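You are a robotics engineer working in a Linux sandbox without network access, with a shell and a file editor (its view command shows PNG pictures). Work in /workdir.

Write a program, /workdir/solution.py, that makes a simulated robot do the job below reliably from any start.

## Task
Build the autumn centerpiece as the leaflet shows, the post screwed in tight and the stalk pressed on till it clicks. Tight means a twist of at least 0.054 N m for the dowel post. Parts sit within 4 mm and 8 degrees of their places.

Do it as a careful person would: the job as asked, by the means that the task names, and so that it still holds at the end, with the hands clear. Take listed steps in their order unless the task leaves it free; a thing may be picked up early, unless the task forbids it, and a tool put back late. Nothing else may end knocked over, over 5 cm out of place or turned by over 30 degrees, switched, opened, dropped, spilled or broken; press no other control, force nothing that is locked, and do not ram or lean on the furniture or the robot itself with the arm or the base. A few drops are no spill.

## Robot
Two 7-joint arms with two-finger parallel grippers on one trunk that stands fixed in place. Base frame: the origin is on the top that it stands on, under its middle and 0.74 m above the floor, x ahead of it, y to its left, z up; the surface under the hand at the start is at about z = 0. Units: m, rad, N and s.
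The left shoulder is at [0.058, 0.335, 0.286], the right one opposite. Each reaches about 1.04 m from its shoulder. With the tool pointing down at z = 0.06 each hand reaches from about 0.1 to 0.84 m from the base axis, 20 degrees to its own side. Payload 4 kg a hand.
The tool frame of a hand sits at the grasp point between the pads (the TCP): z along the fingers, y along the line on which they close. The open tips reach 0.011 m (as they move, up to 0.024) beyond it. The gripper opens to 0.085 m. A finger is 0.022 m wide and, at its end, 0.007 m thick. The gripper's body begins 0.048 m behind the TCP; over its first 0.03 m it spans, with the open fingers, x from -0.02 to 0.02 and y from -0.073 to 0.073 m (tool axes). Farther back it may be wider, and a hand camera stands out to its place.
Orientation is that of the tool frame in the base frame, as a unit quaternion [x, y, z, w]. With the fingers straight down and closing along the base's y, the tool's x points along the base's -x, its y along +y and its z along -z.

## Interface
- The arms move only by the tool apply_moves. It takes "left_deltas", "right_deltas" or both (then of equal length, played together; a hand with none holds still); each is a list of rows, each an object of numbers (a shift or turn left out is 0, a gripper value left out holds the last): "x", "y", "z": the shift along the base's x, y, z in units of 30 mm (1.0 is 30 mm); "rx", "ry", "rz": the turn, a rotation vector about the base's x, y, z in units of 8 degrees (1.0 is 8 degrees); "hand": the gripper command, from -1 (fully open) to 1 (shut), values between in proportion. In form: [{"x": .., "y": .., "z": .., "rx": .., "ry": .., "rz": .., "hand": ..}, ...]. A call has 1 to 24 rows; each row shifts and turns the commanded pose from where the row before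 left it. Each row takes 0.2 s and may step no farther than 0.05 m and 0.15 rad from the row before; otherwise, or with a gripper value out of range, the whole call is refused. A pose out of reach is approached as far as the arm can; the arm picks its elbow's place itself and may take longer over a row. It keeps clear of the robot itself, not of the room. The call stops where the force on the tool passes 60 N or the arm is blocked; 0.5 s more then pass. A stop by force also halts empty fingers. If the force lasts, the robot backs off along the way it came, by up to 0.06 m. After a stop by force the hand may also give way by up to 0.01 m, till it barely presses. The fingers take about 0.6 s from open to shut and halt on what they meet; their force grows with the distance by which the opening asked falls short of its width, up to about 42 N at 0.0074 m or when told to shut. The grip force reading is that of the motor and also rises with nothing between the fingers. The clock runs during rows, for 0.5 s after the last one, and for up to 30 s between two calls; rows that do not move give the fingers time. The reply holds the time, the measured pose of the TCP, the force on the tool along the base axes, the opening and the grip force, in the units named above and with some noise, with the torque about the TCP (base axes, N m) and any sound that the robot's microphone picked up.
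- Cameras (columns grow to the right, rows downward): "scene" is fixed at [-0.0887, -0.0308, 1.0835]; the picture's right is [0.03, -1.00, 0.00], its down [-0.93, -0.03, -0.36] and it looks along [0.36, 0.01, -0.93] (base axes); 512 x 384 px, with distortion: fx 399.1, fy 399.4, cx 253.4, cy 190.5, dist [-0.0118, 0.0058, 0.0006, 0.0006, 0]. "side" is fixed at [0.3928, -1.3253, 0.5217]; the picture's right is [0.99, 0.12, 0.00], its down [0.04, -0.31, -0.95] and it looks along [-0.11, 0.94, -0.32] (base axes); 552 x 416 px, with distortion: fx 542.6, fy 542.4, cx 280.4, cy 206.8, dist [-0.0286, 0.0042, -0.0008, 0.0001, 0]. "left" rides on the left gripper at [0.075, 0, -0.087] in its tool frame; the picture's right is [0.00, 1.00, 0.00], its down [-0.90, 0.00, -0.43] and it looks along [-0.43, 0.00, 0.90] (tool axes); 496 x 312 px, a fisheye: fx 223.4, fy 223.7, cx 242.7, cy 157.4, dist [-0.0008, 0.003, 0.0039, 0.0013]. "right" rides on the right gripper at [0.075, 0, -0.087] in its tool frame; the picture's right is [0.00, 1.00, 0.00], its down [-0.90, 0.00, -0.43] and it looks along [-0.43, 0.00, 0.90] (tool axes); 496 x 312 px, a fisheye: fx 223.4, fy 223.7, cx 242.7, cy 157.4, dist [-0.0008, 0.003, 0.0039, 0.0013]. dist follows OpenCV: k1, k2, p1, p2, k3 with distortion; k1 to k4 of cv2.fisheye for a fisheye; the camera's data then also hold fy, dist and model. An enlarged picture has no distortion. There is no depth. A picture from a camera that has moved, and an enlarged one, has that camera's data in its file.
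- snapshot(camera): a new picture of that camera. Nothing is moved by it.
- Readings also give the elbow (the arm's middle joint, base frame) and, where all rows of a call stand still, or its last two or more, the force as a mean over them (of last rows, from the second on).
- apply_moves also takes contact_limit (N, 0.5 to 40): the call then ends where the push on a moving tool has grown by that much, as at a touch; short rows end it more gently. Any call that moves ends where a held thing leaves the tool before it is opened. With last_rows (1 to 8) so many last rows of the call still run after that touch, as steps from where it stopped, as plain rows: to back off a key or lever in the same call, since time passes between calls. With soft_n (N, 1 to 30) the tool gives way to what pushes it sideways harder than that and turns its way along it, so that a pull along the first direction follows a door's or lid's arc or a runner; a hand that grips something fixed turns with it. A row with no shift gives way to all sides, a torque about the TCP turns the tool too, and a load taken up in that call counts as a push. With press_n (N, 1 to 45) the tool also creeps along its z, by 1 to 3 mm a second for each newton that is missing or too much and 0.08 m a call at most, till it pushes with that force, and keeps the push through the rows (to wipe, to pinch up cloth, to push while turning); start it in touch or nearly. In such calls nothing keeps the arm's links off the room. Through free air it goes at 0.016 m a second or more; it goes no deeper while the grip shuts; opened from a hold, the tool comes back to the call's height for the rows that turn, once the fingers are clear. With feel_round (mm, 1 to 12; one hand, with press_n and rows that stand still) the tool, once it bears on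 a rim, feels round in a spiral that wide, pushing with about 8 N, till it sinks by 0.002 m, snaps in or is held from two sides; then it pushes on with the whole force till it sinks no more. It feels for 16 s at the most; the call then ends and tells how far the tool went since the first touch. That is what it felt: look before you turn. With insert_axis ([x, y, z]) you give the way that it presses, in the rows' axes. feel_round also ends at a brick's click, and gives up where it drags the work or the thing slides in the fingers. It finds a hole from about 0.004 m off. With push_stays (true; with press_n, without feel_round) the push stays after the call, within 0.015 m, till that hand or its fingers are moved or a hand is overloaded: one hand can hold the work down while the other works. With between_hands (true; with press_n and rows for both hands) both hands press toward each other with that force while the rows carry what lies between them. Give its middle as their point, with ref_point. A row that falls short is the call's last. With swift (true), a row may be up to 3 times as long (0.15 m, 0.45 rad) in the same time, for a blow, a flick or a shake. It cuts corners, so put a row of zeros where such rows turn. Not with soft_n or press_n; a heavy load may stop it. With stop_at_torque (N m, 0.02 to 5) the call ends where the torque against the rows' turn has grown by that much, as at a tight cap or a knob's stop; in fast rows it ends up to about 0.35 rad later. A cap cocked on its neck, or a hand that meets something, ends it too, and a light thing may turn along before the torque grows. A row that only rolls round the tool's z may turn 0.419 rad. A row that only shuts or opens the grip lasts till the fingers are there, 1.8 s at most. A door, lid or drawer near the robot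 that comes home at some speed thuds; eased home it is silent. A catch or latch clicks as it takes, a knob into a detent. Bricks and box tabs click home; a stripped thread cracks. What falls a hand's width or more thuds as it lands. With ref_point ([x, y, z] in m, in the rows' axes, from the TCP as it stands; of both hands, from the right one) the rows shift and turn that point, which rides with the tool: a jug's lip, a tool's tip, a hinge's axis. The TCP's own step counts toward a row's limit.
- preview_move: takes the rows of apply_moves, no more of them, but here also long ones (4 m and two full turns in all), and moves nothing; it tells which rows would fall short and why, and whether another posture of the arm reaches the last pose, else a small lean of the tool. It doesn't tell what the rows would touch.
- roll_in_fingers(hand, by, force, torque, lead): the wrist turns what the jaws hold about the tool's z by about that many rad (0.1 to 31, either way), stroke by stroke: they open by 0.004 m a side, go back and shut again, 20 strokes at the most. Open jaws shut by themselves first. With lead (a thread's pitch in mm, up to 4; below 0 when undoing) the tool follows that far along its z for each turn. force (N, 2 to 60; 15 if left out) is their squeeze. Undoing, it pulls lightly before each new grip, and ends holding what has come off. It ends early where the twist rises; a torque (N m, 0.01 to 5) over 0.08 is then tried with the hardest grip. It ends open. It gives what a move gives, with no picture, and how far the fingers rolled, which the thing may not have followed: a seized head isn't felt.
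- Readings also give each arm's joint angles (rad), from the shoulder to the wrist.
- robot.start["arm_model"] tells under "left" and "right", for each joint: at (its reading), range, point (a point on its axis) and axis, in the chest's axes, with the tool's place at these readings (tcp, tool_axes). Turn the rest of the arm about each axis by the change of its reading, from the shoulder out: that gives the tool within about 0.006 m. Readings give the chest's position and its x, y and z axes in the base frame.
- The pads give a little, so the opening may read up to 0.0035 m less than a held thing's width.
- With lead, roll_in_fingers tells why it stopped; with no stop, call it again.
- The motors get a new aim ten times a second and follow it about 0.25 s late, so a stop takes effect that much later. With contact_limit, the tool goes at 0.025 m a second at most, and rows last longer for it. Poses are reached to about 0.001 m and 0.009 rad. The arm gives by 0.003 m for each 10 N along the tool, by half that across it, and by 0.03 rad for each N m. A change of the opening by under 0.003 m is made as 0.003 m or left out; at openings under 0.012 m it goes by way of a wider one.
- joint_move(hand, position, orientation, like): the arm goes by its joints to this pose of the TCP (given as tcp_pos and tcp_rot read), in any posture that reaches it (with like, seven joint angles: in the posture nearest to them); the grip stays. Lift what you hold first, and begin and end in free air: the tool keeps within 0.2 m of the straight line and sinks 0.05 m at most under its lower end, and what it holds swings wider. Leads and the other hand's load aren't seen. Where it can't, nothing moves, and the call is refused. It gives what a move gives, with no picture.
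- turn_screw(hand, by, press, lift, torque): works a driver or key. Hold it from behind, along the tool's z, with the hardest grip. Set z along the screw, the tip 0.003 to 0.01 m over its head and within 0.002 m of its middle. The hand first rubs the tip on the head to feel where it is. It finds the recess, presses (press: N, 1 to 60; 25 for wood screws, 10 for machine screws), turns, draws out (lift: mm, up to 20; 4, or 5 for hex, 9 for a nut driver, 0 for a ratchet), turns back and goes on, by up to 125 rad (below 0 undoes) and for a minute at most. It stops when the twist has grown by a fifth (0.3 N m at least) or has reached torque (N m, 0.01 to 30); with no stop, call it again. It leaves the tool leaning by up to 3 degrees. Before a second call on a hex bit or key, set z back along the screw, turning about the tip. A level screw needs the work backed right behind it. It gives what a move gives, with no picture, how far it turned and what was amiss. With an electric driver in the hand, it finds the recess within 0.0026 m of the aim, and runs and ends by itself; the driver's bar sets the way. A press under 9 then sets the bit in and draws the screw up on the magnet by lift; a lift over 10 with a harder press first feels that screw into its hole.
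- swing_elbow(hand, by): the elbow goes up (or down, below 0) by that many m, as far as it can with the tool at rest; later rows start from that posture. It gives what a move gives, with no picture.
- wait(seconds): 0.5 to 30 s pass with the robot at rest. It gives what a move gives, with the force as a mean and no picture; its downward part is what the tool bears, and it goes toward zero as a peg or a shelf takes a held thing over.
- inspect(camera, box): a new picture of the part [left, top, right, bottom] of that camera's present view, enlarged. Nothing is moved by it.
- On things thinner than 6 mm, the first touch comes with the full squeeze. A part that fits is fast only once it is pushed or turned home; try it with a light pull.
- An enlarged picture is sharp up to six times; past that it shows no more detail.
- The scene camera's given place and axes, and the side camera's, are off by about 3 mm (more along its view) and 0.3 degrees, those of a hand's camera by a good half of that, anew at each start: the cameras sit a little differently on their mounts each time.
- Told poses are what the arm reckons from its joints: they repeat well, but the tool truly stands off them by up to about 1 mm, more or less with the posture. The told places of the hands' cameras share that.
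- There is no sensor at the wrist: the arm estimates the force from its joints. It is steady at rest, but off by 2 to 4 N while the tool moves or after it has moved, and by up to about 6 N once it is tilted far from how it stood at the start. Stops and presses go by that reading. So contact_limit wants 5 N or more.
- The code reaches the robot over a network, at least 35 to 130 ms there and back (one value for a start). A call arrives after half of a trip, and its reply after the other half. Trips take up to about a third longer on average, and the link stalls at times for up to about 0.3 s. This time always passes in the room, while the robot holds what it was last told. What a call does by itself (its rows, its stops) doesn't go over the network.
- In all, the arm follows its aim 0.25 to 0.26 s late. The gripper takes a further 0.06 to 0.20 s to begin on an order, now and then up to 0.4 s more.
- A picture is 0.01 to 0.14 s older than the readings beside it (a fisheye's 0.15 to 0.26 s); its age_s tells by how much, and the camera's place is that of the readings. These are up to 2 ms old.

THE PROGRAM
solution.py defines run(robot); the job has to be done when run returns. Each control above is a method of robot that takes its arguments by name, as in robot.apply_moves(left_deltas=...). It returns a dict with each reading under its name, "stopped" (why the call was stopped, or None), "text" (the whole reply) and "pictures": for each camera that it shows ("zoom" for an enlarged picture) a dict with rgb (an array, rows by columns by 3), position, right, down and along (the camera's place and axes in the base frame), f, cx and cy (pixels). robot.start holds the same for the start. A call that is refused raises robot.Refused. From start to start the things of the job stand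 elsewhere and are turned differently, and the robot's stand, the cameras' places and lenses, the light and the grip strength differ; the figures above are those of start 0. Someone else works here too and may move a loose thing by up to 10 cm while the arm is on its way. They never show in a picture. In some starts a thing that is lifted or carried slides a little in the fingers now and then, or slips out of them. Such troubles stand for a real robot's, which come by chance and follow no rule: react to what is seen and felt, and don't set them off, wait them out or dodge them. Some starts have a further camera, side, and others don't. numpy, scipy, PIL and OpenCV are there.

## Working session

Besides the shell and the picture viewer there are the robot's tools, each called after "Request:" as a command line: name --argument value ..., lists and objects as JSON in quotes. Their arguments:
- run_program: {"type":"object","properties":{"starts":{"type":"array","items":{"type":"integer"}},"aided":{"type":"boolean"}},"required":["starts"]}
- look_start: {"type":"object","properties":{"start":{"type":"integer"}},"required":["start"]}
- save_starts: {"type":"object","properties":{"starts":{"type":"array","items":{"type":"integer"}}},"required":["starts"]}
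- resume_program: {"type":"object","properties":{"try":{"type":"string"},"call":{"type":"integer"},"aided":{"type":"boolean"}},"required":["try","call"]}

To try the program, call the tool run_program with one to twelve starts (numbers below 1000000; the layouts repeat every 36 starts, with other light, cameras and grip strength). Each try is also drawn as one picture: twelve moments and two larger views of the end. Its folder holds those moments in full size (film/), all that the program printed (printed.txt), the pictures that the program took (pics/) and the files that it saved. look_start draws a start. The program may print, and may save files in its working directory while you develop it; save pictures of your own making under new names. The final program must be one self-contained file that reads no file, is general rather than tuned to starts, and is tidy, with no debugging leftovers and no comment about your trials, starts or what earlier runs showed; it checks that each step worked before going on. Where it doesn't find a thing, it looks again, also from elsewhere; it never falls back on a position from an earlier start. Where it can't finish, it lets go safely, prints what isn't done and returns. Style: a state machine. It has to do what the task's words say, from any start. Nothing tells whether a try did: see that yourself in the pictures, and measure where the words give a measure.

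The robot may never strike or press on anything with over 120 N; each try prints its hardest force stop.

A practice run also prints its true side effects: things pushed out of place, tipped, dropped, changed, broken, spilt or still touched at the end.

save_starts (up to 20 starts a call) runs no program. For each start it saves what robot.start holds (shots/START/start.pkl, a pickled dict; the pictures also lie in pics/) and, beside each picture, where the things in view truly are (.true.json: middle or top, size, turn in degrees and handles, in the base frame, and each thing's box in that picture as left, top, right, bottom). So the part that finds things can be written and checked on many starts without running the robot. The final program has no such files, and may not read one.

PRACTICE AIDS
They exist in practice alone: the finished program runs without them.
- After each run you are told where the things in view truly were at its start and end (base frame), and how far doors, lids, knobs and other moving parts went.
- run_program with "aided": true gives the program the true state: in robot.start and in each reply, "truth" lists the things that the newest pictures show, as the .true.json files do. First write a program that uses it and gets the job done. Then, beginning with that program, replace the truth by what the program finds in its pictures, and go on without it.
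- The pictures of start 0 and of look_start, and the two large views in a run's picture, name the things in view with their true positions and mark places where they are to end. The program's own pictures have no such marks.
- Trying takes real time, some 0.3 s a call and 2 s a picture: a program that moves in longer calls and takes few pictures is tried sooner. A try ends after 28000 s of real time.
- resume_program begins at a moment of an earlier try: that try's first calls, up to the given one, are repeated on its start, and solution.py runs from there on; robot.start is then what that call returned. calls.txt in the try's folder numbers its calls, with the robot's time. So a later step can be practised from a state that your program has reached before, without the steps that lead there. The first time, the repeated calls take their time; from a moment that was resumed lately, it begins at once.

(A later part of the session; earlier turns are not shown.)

```bash
cd /workdir && wc -l src/*.py && cat src/d1_room.py && cat dev/t36.py
```

```text
    98 src/a_geo.py
   164 src/b_kit.py
    59 src/c0_colours.py
   328 src/c_vision.py
   236 src/d1_room.py
   334 src/d2_find.py
   280 src/e_arm.py
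   251 src/f_plan.py
   645 src/g_job.py
  2395 total


# ---------------------------------------------------------------- room for the hand

def fingertip(width):
    """How far the fingertips reach beyond the TCP at an opening."""
    return (24.3 - 57.15 * (1 - np.cos(np.arcsin((width / MM / 2 - 5) / 57.15)))) * MM


def bar(start, end, radius):
    """Balls (x, y, z, radius) along a line."""
    count = int(np.linalg.norm(np.subtract(end, start)) / max(radius, 7)) + 2
    return np.c_[np.linspace(start, end, count), np.full(count, radius)]


@lru_cache(64)
def hand_balls(width, tips_only=False):
    """The gripper with its camera and wrist as balls in the tool frame."""
    y, z = width / MM / 2, fingertip(width) / MM
    knuckle = (55 + 0.18 * y, -63 - 0.56 * y)
    half = [bar((-11, y, z), (11, y, z), 0), bar((-11, y + 7, z), (11, y + 7, z), 0)]
    if tips_only:
        return np.vstack(half + [tip * [1, -1, 1, 1] for tip in half]) * MM
    for x in (-11, 0, 11):
        half += [bar((x, y, z), (x, y, z - 38), 0), bar((x, y + 12.5, z - 6), (x, y + 12.5, z - 40), 0),
                 bar((x * 0.64, y + 7, z - 43), (x * 0.64, y + 25, z - 50), 7),
                 bar((x * 0.64, y + 25, z - 50), (x * 0.64, *knuckle), 7),
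                 bar((x * 1.23, y + 7, z - 43), (x * 1.23, 12.7, -77), 6)]
    half += [bar((0, *knuckle), (0, 30, -90), 12)]
    across = [(0, -60, 8, 12), (0, -78, 22, 20), (-10, -98, 14, 20), (10, -98, 14, 20),   # palm
              (-48, -88, 12, 5), (-37, -88, 12, 5), (-48, -101, 12, 5), (-48, -114, 12, 5),
              (68, -95, 18, 4), (77, -91, 18, 4), (85, -88, 18, 4), (90, -96, 18, 4),     # camera
              (94, -104, 18, 4), (72, -106, 18, 6), (60, -113, 12, 4), (49, -118, 12, 4), (40, -124, 12, 4),
              (47, -152, 36, 10), (67, -152, 36, 10)]
    half += [bar((x, 0, z), (x, reach, z), radius) for x, z, reach, radius in across]
    rim = [(32 * np.cos(a), 32 * np.sin(a), -108, 6) for a in np.linspace(0, np.pi, 13)]
    half = np.vstack(half + [rim])
    wrist = bar((0, 0, -140), (0, 0, -310), 42)
    return np.vstack([half, half[half[:, 1] > 0] * [1, -1, 1, 1], wrist]) * MM


def part_balls(part):
    """A part as balls, in the frame that its pose is given in."""
    kind = part.kind
    if kind.flat:
        reach = kind.radius - kind.width / 4
        local = [(x, y, kind.height / 2, 0.006) for x in np.linspace(-reach, reach, 5)
                 for y in (-kind.width / 2, kind.width / 2)]
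    else:
        heights = np.linspace(0, kind.height, 8)
        local = [(0, 0, z, kind.radius_at(z)) for z in heights]
    local = np.array(local)
    return np.c_[part.pose.out(local[:, :3]), local[:, 3]]


def prism(middle, top, radius=0.0, half=(0.0, 0.0), yaw=0.0):
    """An upright obstacle: a rectangle grown by a radius, solid from its top down."""
    return [middle[0], middle[1], yaw, half[0], half[1], radius, top]


def part_prisms(part):
    kind, pose = part.kind, part.pose
    lean = np.hypot(*pose.axis[:2])
    if kind.flat:
        along = pose.axes[:, 0]
        return [prism(pose.p, part.middle[2] + kind.height / 2 + lean * kind.radius, kind.width / 2,
                      (kind.radius - kind.width / 2, 0), np.arctan2(along[1], along[0]))]
    if lean < 0.1:
        z, r, _ = kind.profile.T
        z = z if pose.axis[2] > 0 else kind.height - z
        foot = part.middle[2] - kind.height / 2
        return [prism(part.middle, foot + z[r >= share * kind.radius].max() + gap, share * kind.radius)
                for share, gap in ((1.0, 0.004), (0.7, 0.002), (0.3, 0.0))]
    edges = np.linspace(0, kind.height, 5)
    prisms = []
    for low, high in zip(edges, edges[1:]):
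        radius = kind.radius_at(np.linspace(low, high, 9)).max()
        middle, flat = pose.out([0, 0, (low + high) / 2]), radius * abs(pose.axis[2])
        top = middle[2] + radius * lean + (high - low) / 2 * abs(pose.axis[2])
        prisms.append(prism(middle, top, flat, ((high - low) / 2 * lean, radius - flat),
                            np.arctan2(pose.axis[1], pose.axis[0])))
    return prisms


def placed_balls(balls, places, axes):
    """Balls of the tool frame at many poses: (pose, ball, 3) and their radii."""
    return places[:, None] + np.einsum('nij,kj->nki', axes, balls[:, :3]), balls[:, 3]


def beside(points, obstacle):
    """Level distance of points from a prism's side."""
    x, y, yaw, half_x, half_y, radius, _ = obstacle
    dx, dy = points[..., 0] - x, points[..., 1] - y
    along = abs(dx * np.cos(yaw) + dy * np.sin(yaw)) - half_x
    across = abs(dy * np.cos(yaw) - dx * np.sin(yaw)) - half_y
    inside = np.minimum(np.maximum(along, across), 0)
    return np.hypot(np.maximum(along, 0), np.maximum(across, 0)) + inside - radius


def clearances(points, radii, prisms):
    """(pose, prism): the gap between the balls of each pose and each prism."""
    gaps = np.full((len(points), len(prisms)), 0.05)
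    lowest = (points[..., 2] - radii).min(0)
    for i, obstacle in enumerate(prisms):
        low = lowest < obstacle[-1] + 0.03
        if low.any():
            side, above = beside(points[:, low], obstacle), points[:, low, 2] - obstacle[-1]
            gap = np.hypot(np.maximum(side, 0), np.maximum(above, 0)) + np.minimum(np.maximum(side, above), 0)
            gaps[:, i] = np.minimum((gap - radii[low]).min(1), 0.05)
    return gaps


# What the trays carry, from their middles.
TRAY_BLOCKS = {
    'left': [(95, 0, POST_BLOCK), (95, 72, CANDLE_BLOCK), (-3, 72, PEG_BLOCK), (-95, 72, PEG_BLOCK),
             (-5, -39, RISER)],
    'right': [(95, -50, CANDLE_BLOCK), (92, 45, PEG_BLOCK), (-98, 0, PEG_BLOCK), (-98, -75, PEG_BLOCK),
              (-3, 59, RISER)]}
LEAFLET_SLOPE = 1.8
SHEET = (Pose([0, 0, 0], spin([0, -np.arctan(LEAFLET_SLOPE), 0]) @ spin(-np.pi / 2 * UP))
         @ Pose([0, LEAFLET.width / 2, 0]))


@dataclass
class Room:
    """What the hands have to keep clear of."""
    trays: dict = field(default_factory=dict)     # side: pose of its middle
    plank: Pose = None
    leaflet: Pose = None                          # of the middle of its front edge
    loose: list = field(default_factory=list)
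    built: list = field(default_factory=list)
    mirages: list = field(default_factory=list)   # sightings that a closer look did not bear out

    @property
    def shelf_y(self):
        """Of the edge of the shelf on the left wall."""
        return self.trays['left'].p[1] + 0.31

    def parking(self, arm):
        """Where an idle hand waits: out on its own side, high above the table."""
        return Pose([0.33, self.trays[arm.side].p[1] + 0.15 * arm.sign, 0.27], tool_axes(arm.sign * 90 * DEG))

    def boards(self):
        return [Part(TRAY, tray) for tray in self.trays.values()] + [Part(PLANK, self.plank)] * (self.plank is not None)

    def blocks(self):
        return [Part(kind, tray @ Pose([x * MM, y * MM, TRAY.height]))
                for side, tray in self.trays.items() for x, y, kind in TRAY_BLOCKS[side]]

    def furniture(self):
        prisms = [prism((0, 0), 0, 5.0), prism((0, 0), 0.09, 0.055), prism((0.04, 0), 0.11, 0, (0.04, 0.033)),
                  prism((0.059, 0.335), 0.28, 0.05), prism((0.059, -0.335), 0.28, 0.05)]
        for part in self.boards() + self.blocks():
            half = part.kind.outline.max(0)
            corner = half[1] - part.kind.outline[0, 1]
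            top = part.pose.p[2] + part.kind.height
            prisms.append(prism(part.pose.p, top, corner, half - corner, yaw_of(part.pose.axes)))
        if 'left' in self.trays:
            x, y, _ = self.trays['left'].p
            prisms.append(prism((x + 0.095, y + 0.27), 0.115, 0.02, (0.165, 0.105)))      # basket
            prisms.append(prism((x + 0.48, 0), 1.0, 0, (0.1, 2.0)))                        # wall
        if self.leaflet is not None:
            steps = np.array([0, 4, 9, 17, 27, 40, 55, 73, 93, 116, 145]) * MM
            prisms += [prism(self.leaflet.out([0.1 + front, 0, 0]), 0.003 + LEAFLET_SLOPE * back, 0,
                             (0.1, LEAFLET.radius + 0.002), yaw_of(self.leaflet.axes))
                       for front, back in zip(steps, steps[1:])]
        return prisms

    def obstacles(self, without=None):
        prisms = self.furniture()
        for part in self.loose + self.built:
            if part is not without:
                prisms += part_prisms(part)
        return np.array(prisms)

    def floor(self, points):
        """The height of the table, tray, riser or plank at one point or many."""
        heights = [part.kind.height * (abs(part.pose.into(points)[..., :2]) < part.kind.outline.max(0)).all(-1)
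                   for part in self.boards()]
        heights += [riser.p[2] * (np.linalg.norm((points - riser.p)[..., :2], axis=-1) < 0.015)
                    for riser in self.risers()]
        return np.max(heights, axis=0)

    def gap_under(self, part):
        """How far a part floats over the floor, or sinks into it. The boards' edges aren't known exactly."""
        points = part.pose.out(part.kind.skin)
        floors = np.array([self.floor(points + nudge) for nudge in 0.004 * heading(np.arange(4) * np.pi / 2)])
        return max((points[:, 2] - floors.max(0)).min(), (floors.min(0) - points[:, 2]).max(), 0.0)

    def risers(self):
        """The poses in which a leaf lies on a tray's riser."""
        return [block.pose @ Pose(RISER.height * UP, spin(np.pi / 2 * UP))
                for block in self.blocks() if block.kind is RISER]

    def sockets(self, kind):
        """The poses in which a long part stands in a tray's block, or the post loose in the plank."""
        block_kind = {POST: POST_BLOCK, CANDLE: CANDLE_BLOCK}.get(kind)
        poses = [block.pose for block in self.blocks() if block.kind is block_kind]
        return poses + [self.plank @ Pose(np.r_[HOLES['post'][:2], 24] * MM)] * (kind is POST)

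    def hidden(self, eye, point):
        """Whether tall furniture stands between the eye and a point, or over it."""
        line = np.linspace(point, eye, 40)
        return any(((beside(line, obstacle) < 0) & (line[:, 2] < obstacle[-1])).any()
                   for obstacle in self.furniture() if obstacle[-1] > PLANK.height + 0.002)

    def blockers(self, kind, point):
        """What may hide a part of a kind at a point; a loose part at the very point is taken for the same thing."""
        loose = [part for part in self.loose if np.linalg.norm(part.pose.out(part.kind.bulk) - point) > 0.022]
        return [part for part in self.blocks() + [Part(PLANK, self.plank)] + self.built + loose
                if part.kind is not kind and np.linalg.norm(part.middle - point) < part.kind.size + kind.size + 0.06]

    def in_view(self, part, picture):
        """The share of a part that a picture should show."""
        eye, body = picture.camera.p, part.pose.out(part.kind.body)
        shown = picture.shows(body)
        for other in self.blockers(part.kind, part.pose.out(part.kind.bulk)):
            shown &= ~other.covers(eye, body)
        return shown.mean() * (not self.hidden(eye, part.middle))

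    def move_plank(self, pose):
        """The plank has shifted, and with it what is built on it."""
        pose = Pose([*pose.p[:2], 0], spin(yaw_of(pose.axes) * UP))
        for part in self.built:
            part.pose = pose @ self.plank.inverse() @ part.pose
        self.plank = pose

    def rise(self, balls, places, axes, margin):
        """For each pose, how far the balls must rise (or may sink, below 0) to pass over everything by a margin."""
        points, radii = placed_balls(balls, places, axes)
        rise = np.full(len(points), -1.0)
        for obstacle in self.obstacles():
            if obstacle[-1] < 0.27:
                near = beside(points, obstacle) < radii + margin
                rise = np.maximum(rise, np.where(near, obstacle[-1] + margin + radii - points[..., 2], -1).max(1))
        return rise
import sys; sys.path.insert(0,'/workdir/dev')
from rv import *
import sol
G=dict(warm=(1.07,1,0.9),cold=(0.93,1,1.1),green=(0.97,1.03,0.97),pink=(1.03,0.97,1.03),bright=(1.2,1.2,1.2),dark=(0.75,0.75,0.75),none=(1,1,1))
FF=[]; _f=sol.fit_part
def fp(*a,**k): f=_f(*a,**k); FF.append(f); return f
sol.fit_part=fp
for a in sys.argv[1:]:
    r,g=a.split(':'); R=Rec(r); t0=time.time(); sv=[n for n,v in R.pics.items() if v['state']=='survey'][:8]
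    for n in sv: v=R.pics[n]; v['png']=cv2.imencode('.bmp',np.clip(cv2.imdecode(v['png'],1)*np.array(G[g]),0,255).astype('u1'))[1]
    P=[R[n] for n in sv]; room=R.room([n for n,v in R.pics.items() if v['state']=='locate'][0]); out=a
    for p in P: p.recast(0.0)
    for side in('left','right','plank'):
        FF.clear(); best=sol.find_tray(side,P) if side!='plank' else sol.find_board(PLANK,P,np.arange(0,180,4)*DEG); t=room.trays.get(side,room.plank)
        out+=' | '+' '.join('%s%3.0f:%.2f'%('*' if f is best else ' ',np.linalg.norm(f.pose.p-t.p)*1000,f.support) for f in FF)
    print(out,'%.0fs'%(time.time()-t0),flush=True)
```

```bash
cd /workdir && cat src/d2_find.py; cat dev/rv.py
```

```text
# ---------------------------------------------------------------- finding things

SEEN = 0.85             # the least score of a fit that counts as a sighting
SOCKET_CREDIT = 0.15    # for a long part that stands in its block
TRAY_WOOD = (0.47, -0.01, 5.2)      # its warmth, tint and lightness
GRID = 0.004
TABLE_X, TABLE_Y = np.arange(0.0, 0.6, GRID), np.arange(-0.7, 0.62, GRID)


def pad_edges(hand, opening):
    """The edges of the two finger pads that the hand's camera sees."""
    y, z = opening / MM / 2, fingertip(opening) / MM
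    lines = [((11, 1.6, -33), (11, 1.6, -5)), ((11, 6.8, -33), (11, 6.8, -5)), ((-11, 0.15, -35), (-11, 0.15, -5)),
             ((11, 2.5, -1.7), (11, 6, -1.7)), ((11, 2.5, -36.1), (11, 6, -36.1)), ((-7, 0, 0), (7, 0, 0))]
    pieces = []
    for line in lines:
        for side in (1, -1):
            start, end = hand.out((np.array(line) + [0, y, z]) * [1, side, 1] * MM)
            pieces.append(make_edges(np.linspace(start, end, 12), unit(end - start), hand.axes[:, 0], 0.0001, False))
    return joined(pieces)


def bearings(image):
    """Two maps that tell which way an image's edges run, as a vector at twice their angle; faint ones count less."""
    dx, dy = np.gradient(image, axis=(0, 1))
    return np.array([dx * dx - dy * dy, 2 * dx * dy]).sum(3) / ((dx * dx + dy * dy).sum(2) + 0.04 ** 2)


def board_colour(kind, points, pictures):
    """Maps of the table, and what they show at a distance from a board's side: its colour inside and not outside."""
    maps = [np.nan_to_num(colour_at(points, kind.colours, pictures) - 0.4)]
    return maps, lambda side: [np.where(side < -0.025, 0.3, np.where(side < 0, 1.0, -1.0 * (side < 0.025)))]


def board_outline(kind, points, pictures):
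    """The same for its outline alone, as the room's light may tinge its colour."""
    seen = np.array([ndimage.binary_erosion(picture.shows(points)) for picture in pictures])
    maps = [bearings(sample(cv2.GaussianBlur(picture.tones, (0, 0), 2), picture.project(points))) * shown
            for picture, shown in zip(pictures, seen)]
    return sum(maps) / np.maximum(seen.sum(0), 1), lambda side: bearings(np.tanh(side / GRID)[..., None] / 8)


def find_board(kind, pictures, yaws, where=True):
    """A fit of a plank or tray, from the place where the table's maps match it best."""
    points = np.dstack(np.broadcast_arrays(TABLE_X[:, None], TABLE_Y, kind.height))
    offsets, fits = GRID * np.dstack(np.mgrid[-52:53, -52:53]), []
    for cue in (board_colour, board_outline):
        maps, expected = cue(kind, points, pictures)
        sides = (beside(offsets, prism((0, 0), 0, 0, kind.outline.max(0), yaw)) for yaw in yaws)
        match = np.array([sum(cv2.filter2D(np.float32(one), -1, template, borderType=cv2.BORDER_CONSTANT)
                              for one, template in zip(maps, expected(side))) for side in sides])
        turn, row, column = np.unravel_index(np.where(where, match, -np.inf).argmax(), match.shape)
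        guess = Pose([TABLE_X[row], TABLE_Y[column], 0], spin(yaws[turn] * UP))
        fits.append(fit_part(kind, guess, freedom((5, 5, 0), (0, 0, 1.2 if kind is TRAY else 2)), pictures))
    return max(fits, key=lambda found: found.support)


def find_tray(side, pictures):
    return find_board(TRAY, pictures, [0.0], TABLE_Y > 0 if side == 'left' else TABLE_Y < 0)


def colour_cast(tray, pictures):
    """By how much a tray's wood looks other than it should in the pictures of one camera."""
    spread = np.random.default_rng(0).uniform([-0.13, -0.1, TRAY.height], [0.13, 0.1, TRAY.height], (400, 3))
    points, looks = tray.out(spread), []
    for picture in pictures:
        shown = sample(picture.looks() + picture.cast, picture.project(points)[None] / 2)[0]
        looks += list(shown[picture.shows(points)])
    return np.r_[np.median(looks, 0)[:3] - TRAY_WOOD, 0] * [0.6, 1, 0.7, 0] if looks else 0.0


def find_plank(pictures):
    """Both ways round are tried; the holes tell them apart."""
    rough = find_board(PLANK, pictures, np.arange(0, 180, 4) * DEG).pose
    fits = [fit_part(PLANK, rough @ Pose([0, 0, 0], spin(yaw * UP)), freedom((1, 1, 0), (0, 0, 0.3)), pictures)
            for yaw in (0.0, np.pi)]
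    return max(fits, key=lambda found: found.support)


def find_leaflet(room, pictures):
    """The leaflet leans back from behind the trays."""
    x = np.mean([tray.p[0] for tray in room.trays.values()]) + 0.16
    zs, ys = np.meshgrid(np.arange(0.01, 0.16, GRID), TABLE_Y, indexing='ij')
    chance = np.nan_to_num(colour_at(np.dstack([x + zs / LEAFLET_SLOPE, ys, zs]), LEAFLET.colours, pictures) - 0.25)
    y = TABLE_Y[ndimage.uniform_filter1d(chance.sum(0), int(2 * LEAFLET.radius / GRID), mode='constant').argmax()]
    rough = Pose([x, y, 0])
    found = fit_part(LEAFLET, rough @ SHEET, freedom((10, 8, 0), (0, 0, 2)), pictures, rough.p)
    return found.pose @ SHEET.inverse() if found.support > 0.6 else rough


@dataclass
class Spot:
    """A patch of a kind's colour and size in a picture."""
    strength: float
    picture: Picture
    pixel: np.ndarray

    def at(self, room, height):
        """The point that it shows, so high over the table or whatever lies there."""
        floor = room.floor(self.picture.at_height(self.pixel, height + TRAY.height / 2))
        return self.picture.at_height(self.pixel, height + floor)

    def shows(self, part):
        eye = self.picture.camera.p
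        return part.covers(eye, self.picture.at_height(self.pixel[None], 0.0))[0]


def patches(kind, picture):
    """A small map that peaks on patches of the kind's colour and size, its scale to the picture, and that size."""
    zoom = 400 / picture.scale(picture.focus)
    chance = cv2.resize(picture.colour(kind.colours), None, fx=zoom, fy=zoom, interpolation=cv2.INTER_AREA)
    blur = 400 * np.sqrt(kind.body.var(0).sum() / 3) * 1.4
    return cv2.GaussianBlur(chance, (0, 0), blur) - cv2.GaussianBlur(chance, (0, 0), 2 * blur), zoom, blur


def spots(kind, pictures, room):
    """Where the kind may be, the likeliest place first."""
    found = []
    for picture in pictures if kind.colours else ():
        patch, zoom, blur = patches(kind, picture)
        for row, column in np.argwhere((patch > 0.08) & (patch == ndimage.maximum_filter(patch, 7))):
            pixel = (np.array([column, row]) + 0.5) / zoom - 0.5
            inset = min(*pixel, *(picture.size - pixel)) * zoom / (2.5 * blur)
            found.append(Spot(patch[row, column] * min(inset, 1), picture, pixel))
    kept = []
    for spot in sorted(found, key=lambda spot: -spot.strength):
        point = spot.at(room, kind.bulk[2])
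        on_table = -0.06 < point[0] < 0.66 and abs(point[1]) < 0.75
        printed = kind.bulk[2] < 0.025 and spot.shows(Part(LEAFLET, room.leaflet @ SHEET))
        if on_table and not printed and spot.picture.shows(point) and not room.hidden(spot.picture.camera.p, point):
            if all(np.linalg.norm(point - other.at(room, kind.bulk[2])) > 0.025 for other in kept):
                kept.append(spot)
    return kept


def resting_freedom(kind, pose, shift=3.5):
    """The motions that a fit may make from a guess of how a part rests."""
    turn = (2, 2, 12) if kind.flat else (3, 3, 0) if abs(pose.axis[2]) > 0.99 else (16, 10, 0)
    return np.c_[freedom((shift, shift, shift)), freedom(turn=turn, axes=pose.axes)]


def resting_poses(kind, spot, room, raised):
    """The ways in which the kind may rest at a spot; at a known height it may also lean on something."""
    for lean in kind.rests if raised is None or kind.flat else kind.rests + (40 * DEG, 145 * DEG):
        for yaw in range(0, 180, 30) if kind.flat else [0] if np.sin(lean) < 0.1 else range(0, 360, 45):
            axes = spin(yaw * DEG * UP) @ spin([0, lean, 0])
            rested = spot.at(room, kind.depth_under(lean))
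            bulk = rested if raised is None or 0 < rested[2] - raised[2] < 0.015 else raised
            yield Pose(bulk - axes @ kind.bulk, axes)


def lookalikes(kind, pose):
    """Poses that show nearly the same flanks: end for end, and farther along the part's length."""
    return [moved(pose, pose.out(kind.bulk), np.r_[share * kind.height * pose.axis, turn * pose.axes[:, 0]])
            for turn in (0, np.pi) for share in np.linspace(-0.18, 0.18, 7)]


def triangulated(kind, spot, pictures):
    """The point on the line of sight to a spot where the other pictures show a like spot."""
    line = spot.picture.at_height(spot.pixel, np.arange(0.0, 0.17, 0.001)[:, None])
    shown = 0
    for picture in pictures:
        patch, zoom, _ = patches(kind, picture)
        shown += sample(patch, (picture.project(line)[None] + 0.5) * zoom - 0.5)[0] * picture.shows(line)
    return line[shown.argmax()]


def best_views(kind, point, pictures):
    """The pictures that show most of the kind's colour round a point."""
    fills = np.array([fill_of(Part(kind, Pose(point - kind.bulk)), [picture]) for picture in pictures])
    return [pictures[i] for i in np.argsort(-fills)[:3] if fills[i] >= 0.6 * fills.max()]


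def likelihood(found):
    """Parts mostly stand quite upright, and seldom on their heads."""
    return found.score + 0.1 * found.pose.axis[2] + 0.04 * (abs(found.pose.axis[2]) > np.cos(1.5 * DEG))


def fit_resting(kind, pose, motions, pictures, room, effort=1.0):
    """A fit that counts for less where nothing would bear the part, or where it would reach under the table."""
    found = fit_part(kind, pose, motions, pictures, blockers=room.blockers(kind, pose.out(kind.bulk)), effort=effort)
    found.support -= np.interp(room.gap_under(Part(kind, found.pose)), (0.003, 0.008), (0, 0.15))
    found.support -= np.interp(-found.pose.out(kind.skin)[:, 2].min(), (0.008, 0.02), (0, 0.4))
    if kind is POST:
        found.fill = 0.45 * fill_of(Part(replace(POST, colours=('pale', 'cream')), found.pose), pictures)
    return found


def best_fit(kind, guesses, pictures, room, shift=3.5):
    """Tries the guesses roughly, and the best of them well."""
    rough = [fit_resting(kind, pose, resting_freedom(kind, pose, shift), pictures, room, 0.4) for pose in guesses]
    poses = [found.pose for found in sorted(rough, key=likelihood)[-3:]]
    fits = [fit_resting(kind, pose, 0.6 * resting_freedom(kind, pose), pictures, room) for pose in poses]
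    for pose in [pose for pose in poses if abs(pose.axis[2]) > 0.97][-1:]:
        axes = leaning(pose.axis * np.sign(pose.axis[2])).T @ pose.axes
        level = Pose(pose.out(kind.bulk) - axes @ kind.bulk, axes)
        fits.append(fit_resting(kind, level, freedom((2, 2, 2), (0.5, 0.5, 4 * kind.flat)), pictures, room))
    return max(fits, key=likelihood)


def fit_at(kind, spot, pictures, room, stereo):
    """The pose that best explains a spot."""
    raised = triangulated(kind, spot, pictures) if stereo else None
    views = pictures if stereo else best_views(kind, spot.at(room, kind.bulk[2]), pictures)
    return best_fit(kind, resting_poses(kind, spot, room, raised), views, room)


def fit_in_socket(kind, socket, pictures, room):
    views = [picture for picture in pictures if picture.shows(socket.out(kind.bulk))]
    motions = freedom((2.5, 2.5, 1), (1.2, 1.2, 0))
    found = fit_part(kind, socket, motions, views, socket.p, room.blockers(kind, socket.p))
    found.support += SOCKET_CREDIT
    return found


def light_bars(picture, room, count):
    """Where a picture shows a light bar of the post's size on the table: the pixels of its ends, likeliest first."""
    grid = 0.002
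    xs, ys = np.meshgrid(*(np.arange(-0.3, 0.3, grid) + middle for middle in picture.focus[:2]), indexing='ij')
    points = np.dstack([xs, ys, np.full_like(xs, 0.018)])
    light = cv2.GaussianBlur(picture.tones[..., 2], (0, 0), 0.4 * grid * picture.scale(picture.focus))
    light, shown = sample(light, picture.project(points)), picture.shows(points)
    yaws, span, matches = np.arange(0, 180, 3) * DEG, grid * np.arange(-48, 49), []
    for yaw in yaws:
        along = abs(np.add.outer(span * np.cos(yaw), span * np.sin(yaw)))
        across = np.add.outer(-span * np.sin(yaw), span * np.cos(yaw))
        aside = 0.0055 / grid * np.array([-np.sin(yaw), np.cos(yaw)])
        flanks = [ndimage.shift(light, step * aside, order=1, mode='nearest') for step in (1, -1, 1.4, -1.4)]
        ridge = np.clip(light - np.maximum(np.minimum(*flanks[::2]), np.minimum(*flanks[1::2])), -0.1, 0.25) * shown
        template = np.maximum(1 - abs(across) / grid, 0) * np.where(along < 0.06, 1, -1.0 * (0.075 < along))
        matches.append(cv2.filter2D(ridge, -1, template.astype(np.float32), borderType=cv2.BORDER_CONSTANT))
    match, bars = np.max(matches, 0), []
    peaks = np.argwhere((match > 4) & (match == ndimage.maximum_filter(match, 21)))
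    for row, column in sorted(peaks, key=lambda peak: -match[tuple(peak)]):
        middle, along = points[row, column], heading(yaws[np.argmax([one[row, column] for one in matches])])
        if len(bars) < count and not room.hidden(picture.camera.p, middle):
            bars.append(picture.project(middle + np.outer([-0.064, 0.064], along)))
    return bars


def lying_poses(ends, picture, room):
    """The lowest pose, either way round, in which the post shows with its ends at these pixels."""
    heights = np.arange(POST.radius, 0.08, 0.002)[:, None]
    first, second = (picture.at_height(end, heights) for end in ends)
    lines = np.linspace(first[:, None], second[None], 25)
    clear = (lines[..., 2] - room.floor(lines) > POST.radius - 0.0021).all(0)
    line = lines.reshape(25, -1, 3)[:, np.where(clear, lines[12, ..., 2], np.inf).argmin()]
    return [Pose(line[12] - way * POST.bulk[2], leaning(way)) for way in unit([line[0] - line[-1], line[-1] - line[0]])]


def sightings(kind, pictures, room, count, stereo=False):
    """Fits for the likeliest places of a kind in the pictures, best first."""
    fits = [fit_in_socket(kind, socket, pictures, room) for socket in room.sockets(kind)
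            if any(picture.shows(socket.out(kind.bulk)) for picture in pictures)]
    if kind is POST and all(found.score < SEEN for found in fits):
        fits += [best_fit(POST, [guess], pictures if stereo else [picture], room, 5) for picture in pictures
                 for ends in light_bars(picture, room, count) for guess in lying_poses(ends, picture, room)]
    places = [spot for spot in spots(kind, pictures, room) if not any(spot.shows(part) for part in room.built)]
    fits += [fit_at(kind, spot, pictures, room, stereo) for spot in places[:count]]
    return sorted((found for found in fits if found.score > SEEN), key=lambda found: -found.score)


def shows_vein(leaf_part, picture):
    """Whether a leaf lies face up: then a dark line runs along its middle."""
    along, across = leaf_part.kind.radius * np.r_[-0.7:-0.2:20j, 0.2:0.7:20j], np.linspace(-3, 3, 25) * MM
    points = np.dstack(np.broadcast_arrays(along, across[:, None], leaf_part.kind.height))
    light = sample(picture.tones[..., 2], picture.project(leaf_part.pose.out(points)))
    return np.median((light[:-10] + light[10:]) / 2 - light[5:-5], axis=1).max() > 0.05


def pinch(kind, view):
    """The point round which a part turns in the fingers."""
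    return view.tool.out([0, 0, fingertip(view.opening) - kind.grip_depth])


def fit_held(kind, guess, view, room, level, upright, turn, effort=1.5):
    """A fit of a part in the fingers, which may have slid by so many millimetres and turned by so many degrees."""
    motions = np.c_[freedom((level, 0.5, upright), axes=spin(yaw_of(view.tool.axes) * UP)),
                    freedom(turn=(turn, turn, turn * kind.flat), axes=guess.axes)]
    blockers = [part for part in room.loose + room.built if part.kind is not kind and part.kind is not POST
                and part.middle[2] + part.kind.size > guess.out(kind.bulk)[2]
                and np.linalg.norm(part.middle - view.camera.p) < part.kind.size + 0.12]
    return fit_part(kind, guess, motions, [view], pinch(kind, view), blockers, effort)


def find_held(kind, guess, view, room, anew):
    """The farther a held part seems to have moved, the better it has to show. A new load may lie any way round."""
    fits = [(fit_held(kind, guess.raised(rise), view, room, *sizes), handicap) for rise, *sizes, handicap in (
        (0, 0.8, 0.8, 1.5, 0), (-0.003, 0.8, 1.5, 1.5, 0.06), (0, 3, 3, 6, 0.1), (0, 8, 8, 15, 0.18))]
    for angle in (-12, -8, -4, 4, 8, 12) if kind in DAHLIAS else ():
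        swung = moved(guess, pinch(kind, view), np.r_[0, 0, 0, angle * DEG * view.tool.axes[:, 1]])
        fits.append((fit_held(kind, swung, view, room, 0.6, 0.6, 1.5), 0.05))
    if anew:
        turns = [view.tool.axes @ [aside, about, 0] * DEG for about in range(-150, 210, 30) for aside in (-20, 20)]
        guesses = [moved(guess, guess.out(kind.bulk), np.r_[0, 0, 0, turn]) for turn in turns]
        rough = [fit_held(kind, pose, view, room, 4, 4, 12, 0.4) for pose in guesses]
        fits.append((fit_held(kind, max(rough, key=lambda found: found.score).pose, view, room, 2, 2, 5), 0.18))
    return max(fits, key=lambda pair: pair[0].score - pair[1])[0]


def overlap(part, other, within=0.022):
    return np.linalg.norm(part.pose.out(part.kind.bulk) - other.pose.out(other.kind.bulk)) < within


def news(kind, pictures, room, count):
    """The sightings of a kind at places where nothing is known to lie that explains the pictures as well."""
    alike = [other for other in room.loose + room.mirages if other.kind is kind]
    for found in sightings(kind, pictures, room, count):
        part = Part(kind, found.pose)
        if not any(overlap(part, other) for other in room.built + alike):
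            rivals = [other for other in room.loose if overlap(part, other)]
            if all(best_fit(rival.kind, [rival.pose], pictures, room).score < found.score - 0.1 for rival in rivals):
                yield found.score, part


def take_stock(wanted, pictures, room):
    """Adds the wanted kinds that the pictures show to the room's loose parts, explaining as many places as it can."""
    fits = [pair for kind in dict.fromkeys(wanted) for pair in news(kind, pictures, room, wanted.count(kind) + 2)]
    places = []
    for score, part in sorted(fits, key=lambda pair: -pair[0]):
        place = next((place for place in places if any(overlap(part, other) for _, other in place.values())), None)
        if place is None:
            places.append({part.kind: (score, part)})
        else:
            place.setdefault(part.kind, (score, part))
    worth = np.reshape([[place[kind][0] - 0.7 if kind in place else 0 for place in places] for kind in wanted],
                       (len(wanted), len(places)))
    for row, column in zip(*linear_sum_assignment(worth, maximize=True)):
        if worth[row, column] > 0:
            part = places[column][wanted[row]][1]
            room.mirages += [other for other in room.loose if overlap(part, other)]
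            room.loose = [other for other in room.loose if not overlap(part, other)] + [part]
# viewer for rec.pkl
import sys,os; sys.path.insert(0,'/workdir/dev')
from vt import *
KINDS['plank']=PLANK
import glob
def rundir(r):
    return r if os.path.isdir(r) else sorted(glob.glob(f'/workdir/runs/{r}*'))[-1]
def records(r):
    out=[]
    with open(rundir(r)+'/rec.pkl','rb') as f:
        while True:
            try: out.append(pickle.load(f))
            except Exception: break
    return out
class Rec:
    def __init__(s,r):
        R=records(r); s.pics={v['n']:v for v in R if v['type']=='pic'}; s.fits=[v for v in R if v['type']=='fit']; s.cache={}
    def __getitem__(s,n):
        if n not in s.cache:
            v=s.pics[n]; d=dict(v['pic']); d['rgb']=cv2.imdecode(v['png'],1)
            P=Picture(d,Pose(*v['camera']),Pose(*v['tool']),v['width'],v['focus'],v['load'] and Part(KINDS[v['load'][0]],Pose(*v['load'][1])),v.get('cast',0.0))
            P.raw=d['rgb']; P.v=v; P.n=n; s.cache[n]=P
        return s.cache[n]
    def room(s,n):
        v=s.pics[n]; r=Room(); r.trays={k:Pose(*t) for k,t in v['trays'].items()}; r.plank=v['plank'] and Pose(*v['plank']); r.leaflet=Pose(*v['leaflet']) if isinstance(v['leaflet'],tuple) else v['leaflet'] and Pose([r.trays['left'].p[0]+0.165,v['leaflet'],0])
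        r.built=[Part(KINDS[k],Pose(*p)) for k,p in v['built']]; r.loose=[Part(KINDS[k],Pose(*p)) for k,p in v.get('loose',[])]; return r
    def shown(s,n,marks=True):
        P=s[n]; im=P.raw.copy()
        if marks:
            for f in s.fits:
                if n in f['pics'] and (marks=='all' or n==f['pics'][-1] or len(f['pics'])<=2): draw(im,P,edges_of(KINDS[f['kind']],Pose(*f['pose']),P))
        cv2.putText(im,'%d %s %s'%(n,P.v['state'],P.v['step']),(3,22),0,0.7,(255,255,0),2); return im
if __name__=='__main__':
    R=Rec(sys.argv[1]); ns=[]
    for a in sys.argv[2].split(','): ns+=list(range(int(a.split('-')[0]),int(a.split('-')[-1])+1))
    cols=int(sys.argv[3]) if len(sys.argv)>3 else min(len(ns),4)
    sheet([R.shown(n,len(sys.argv)<5) for n in ns],cols,w=min(640,1600//cols))
```

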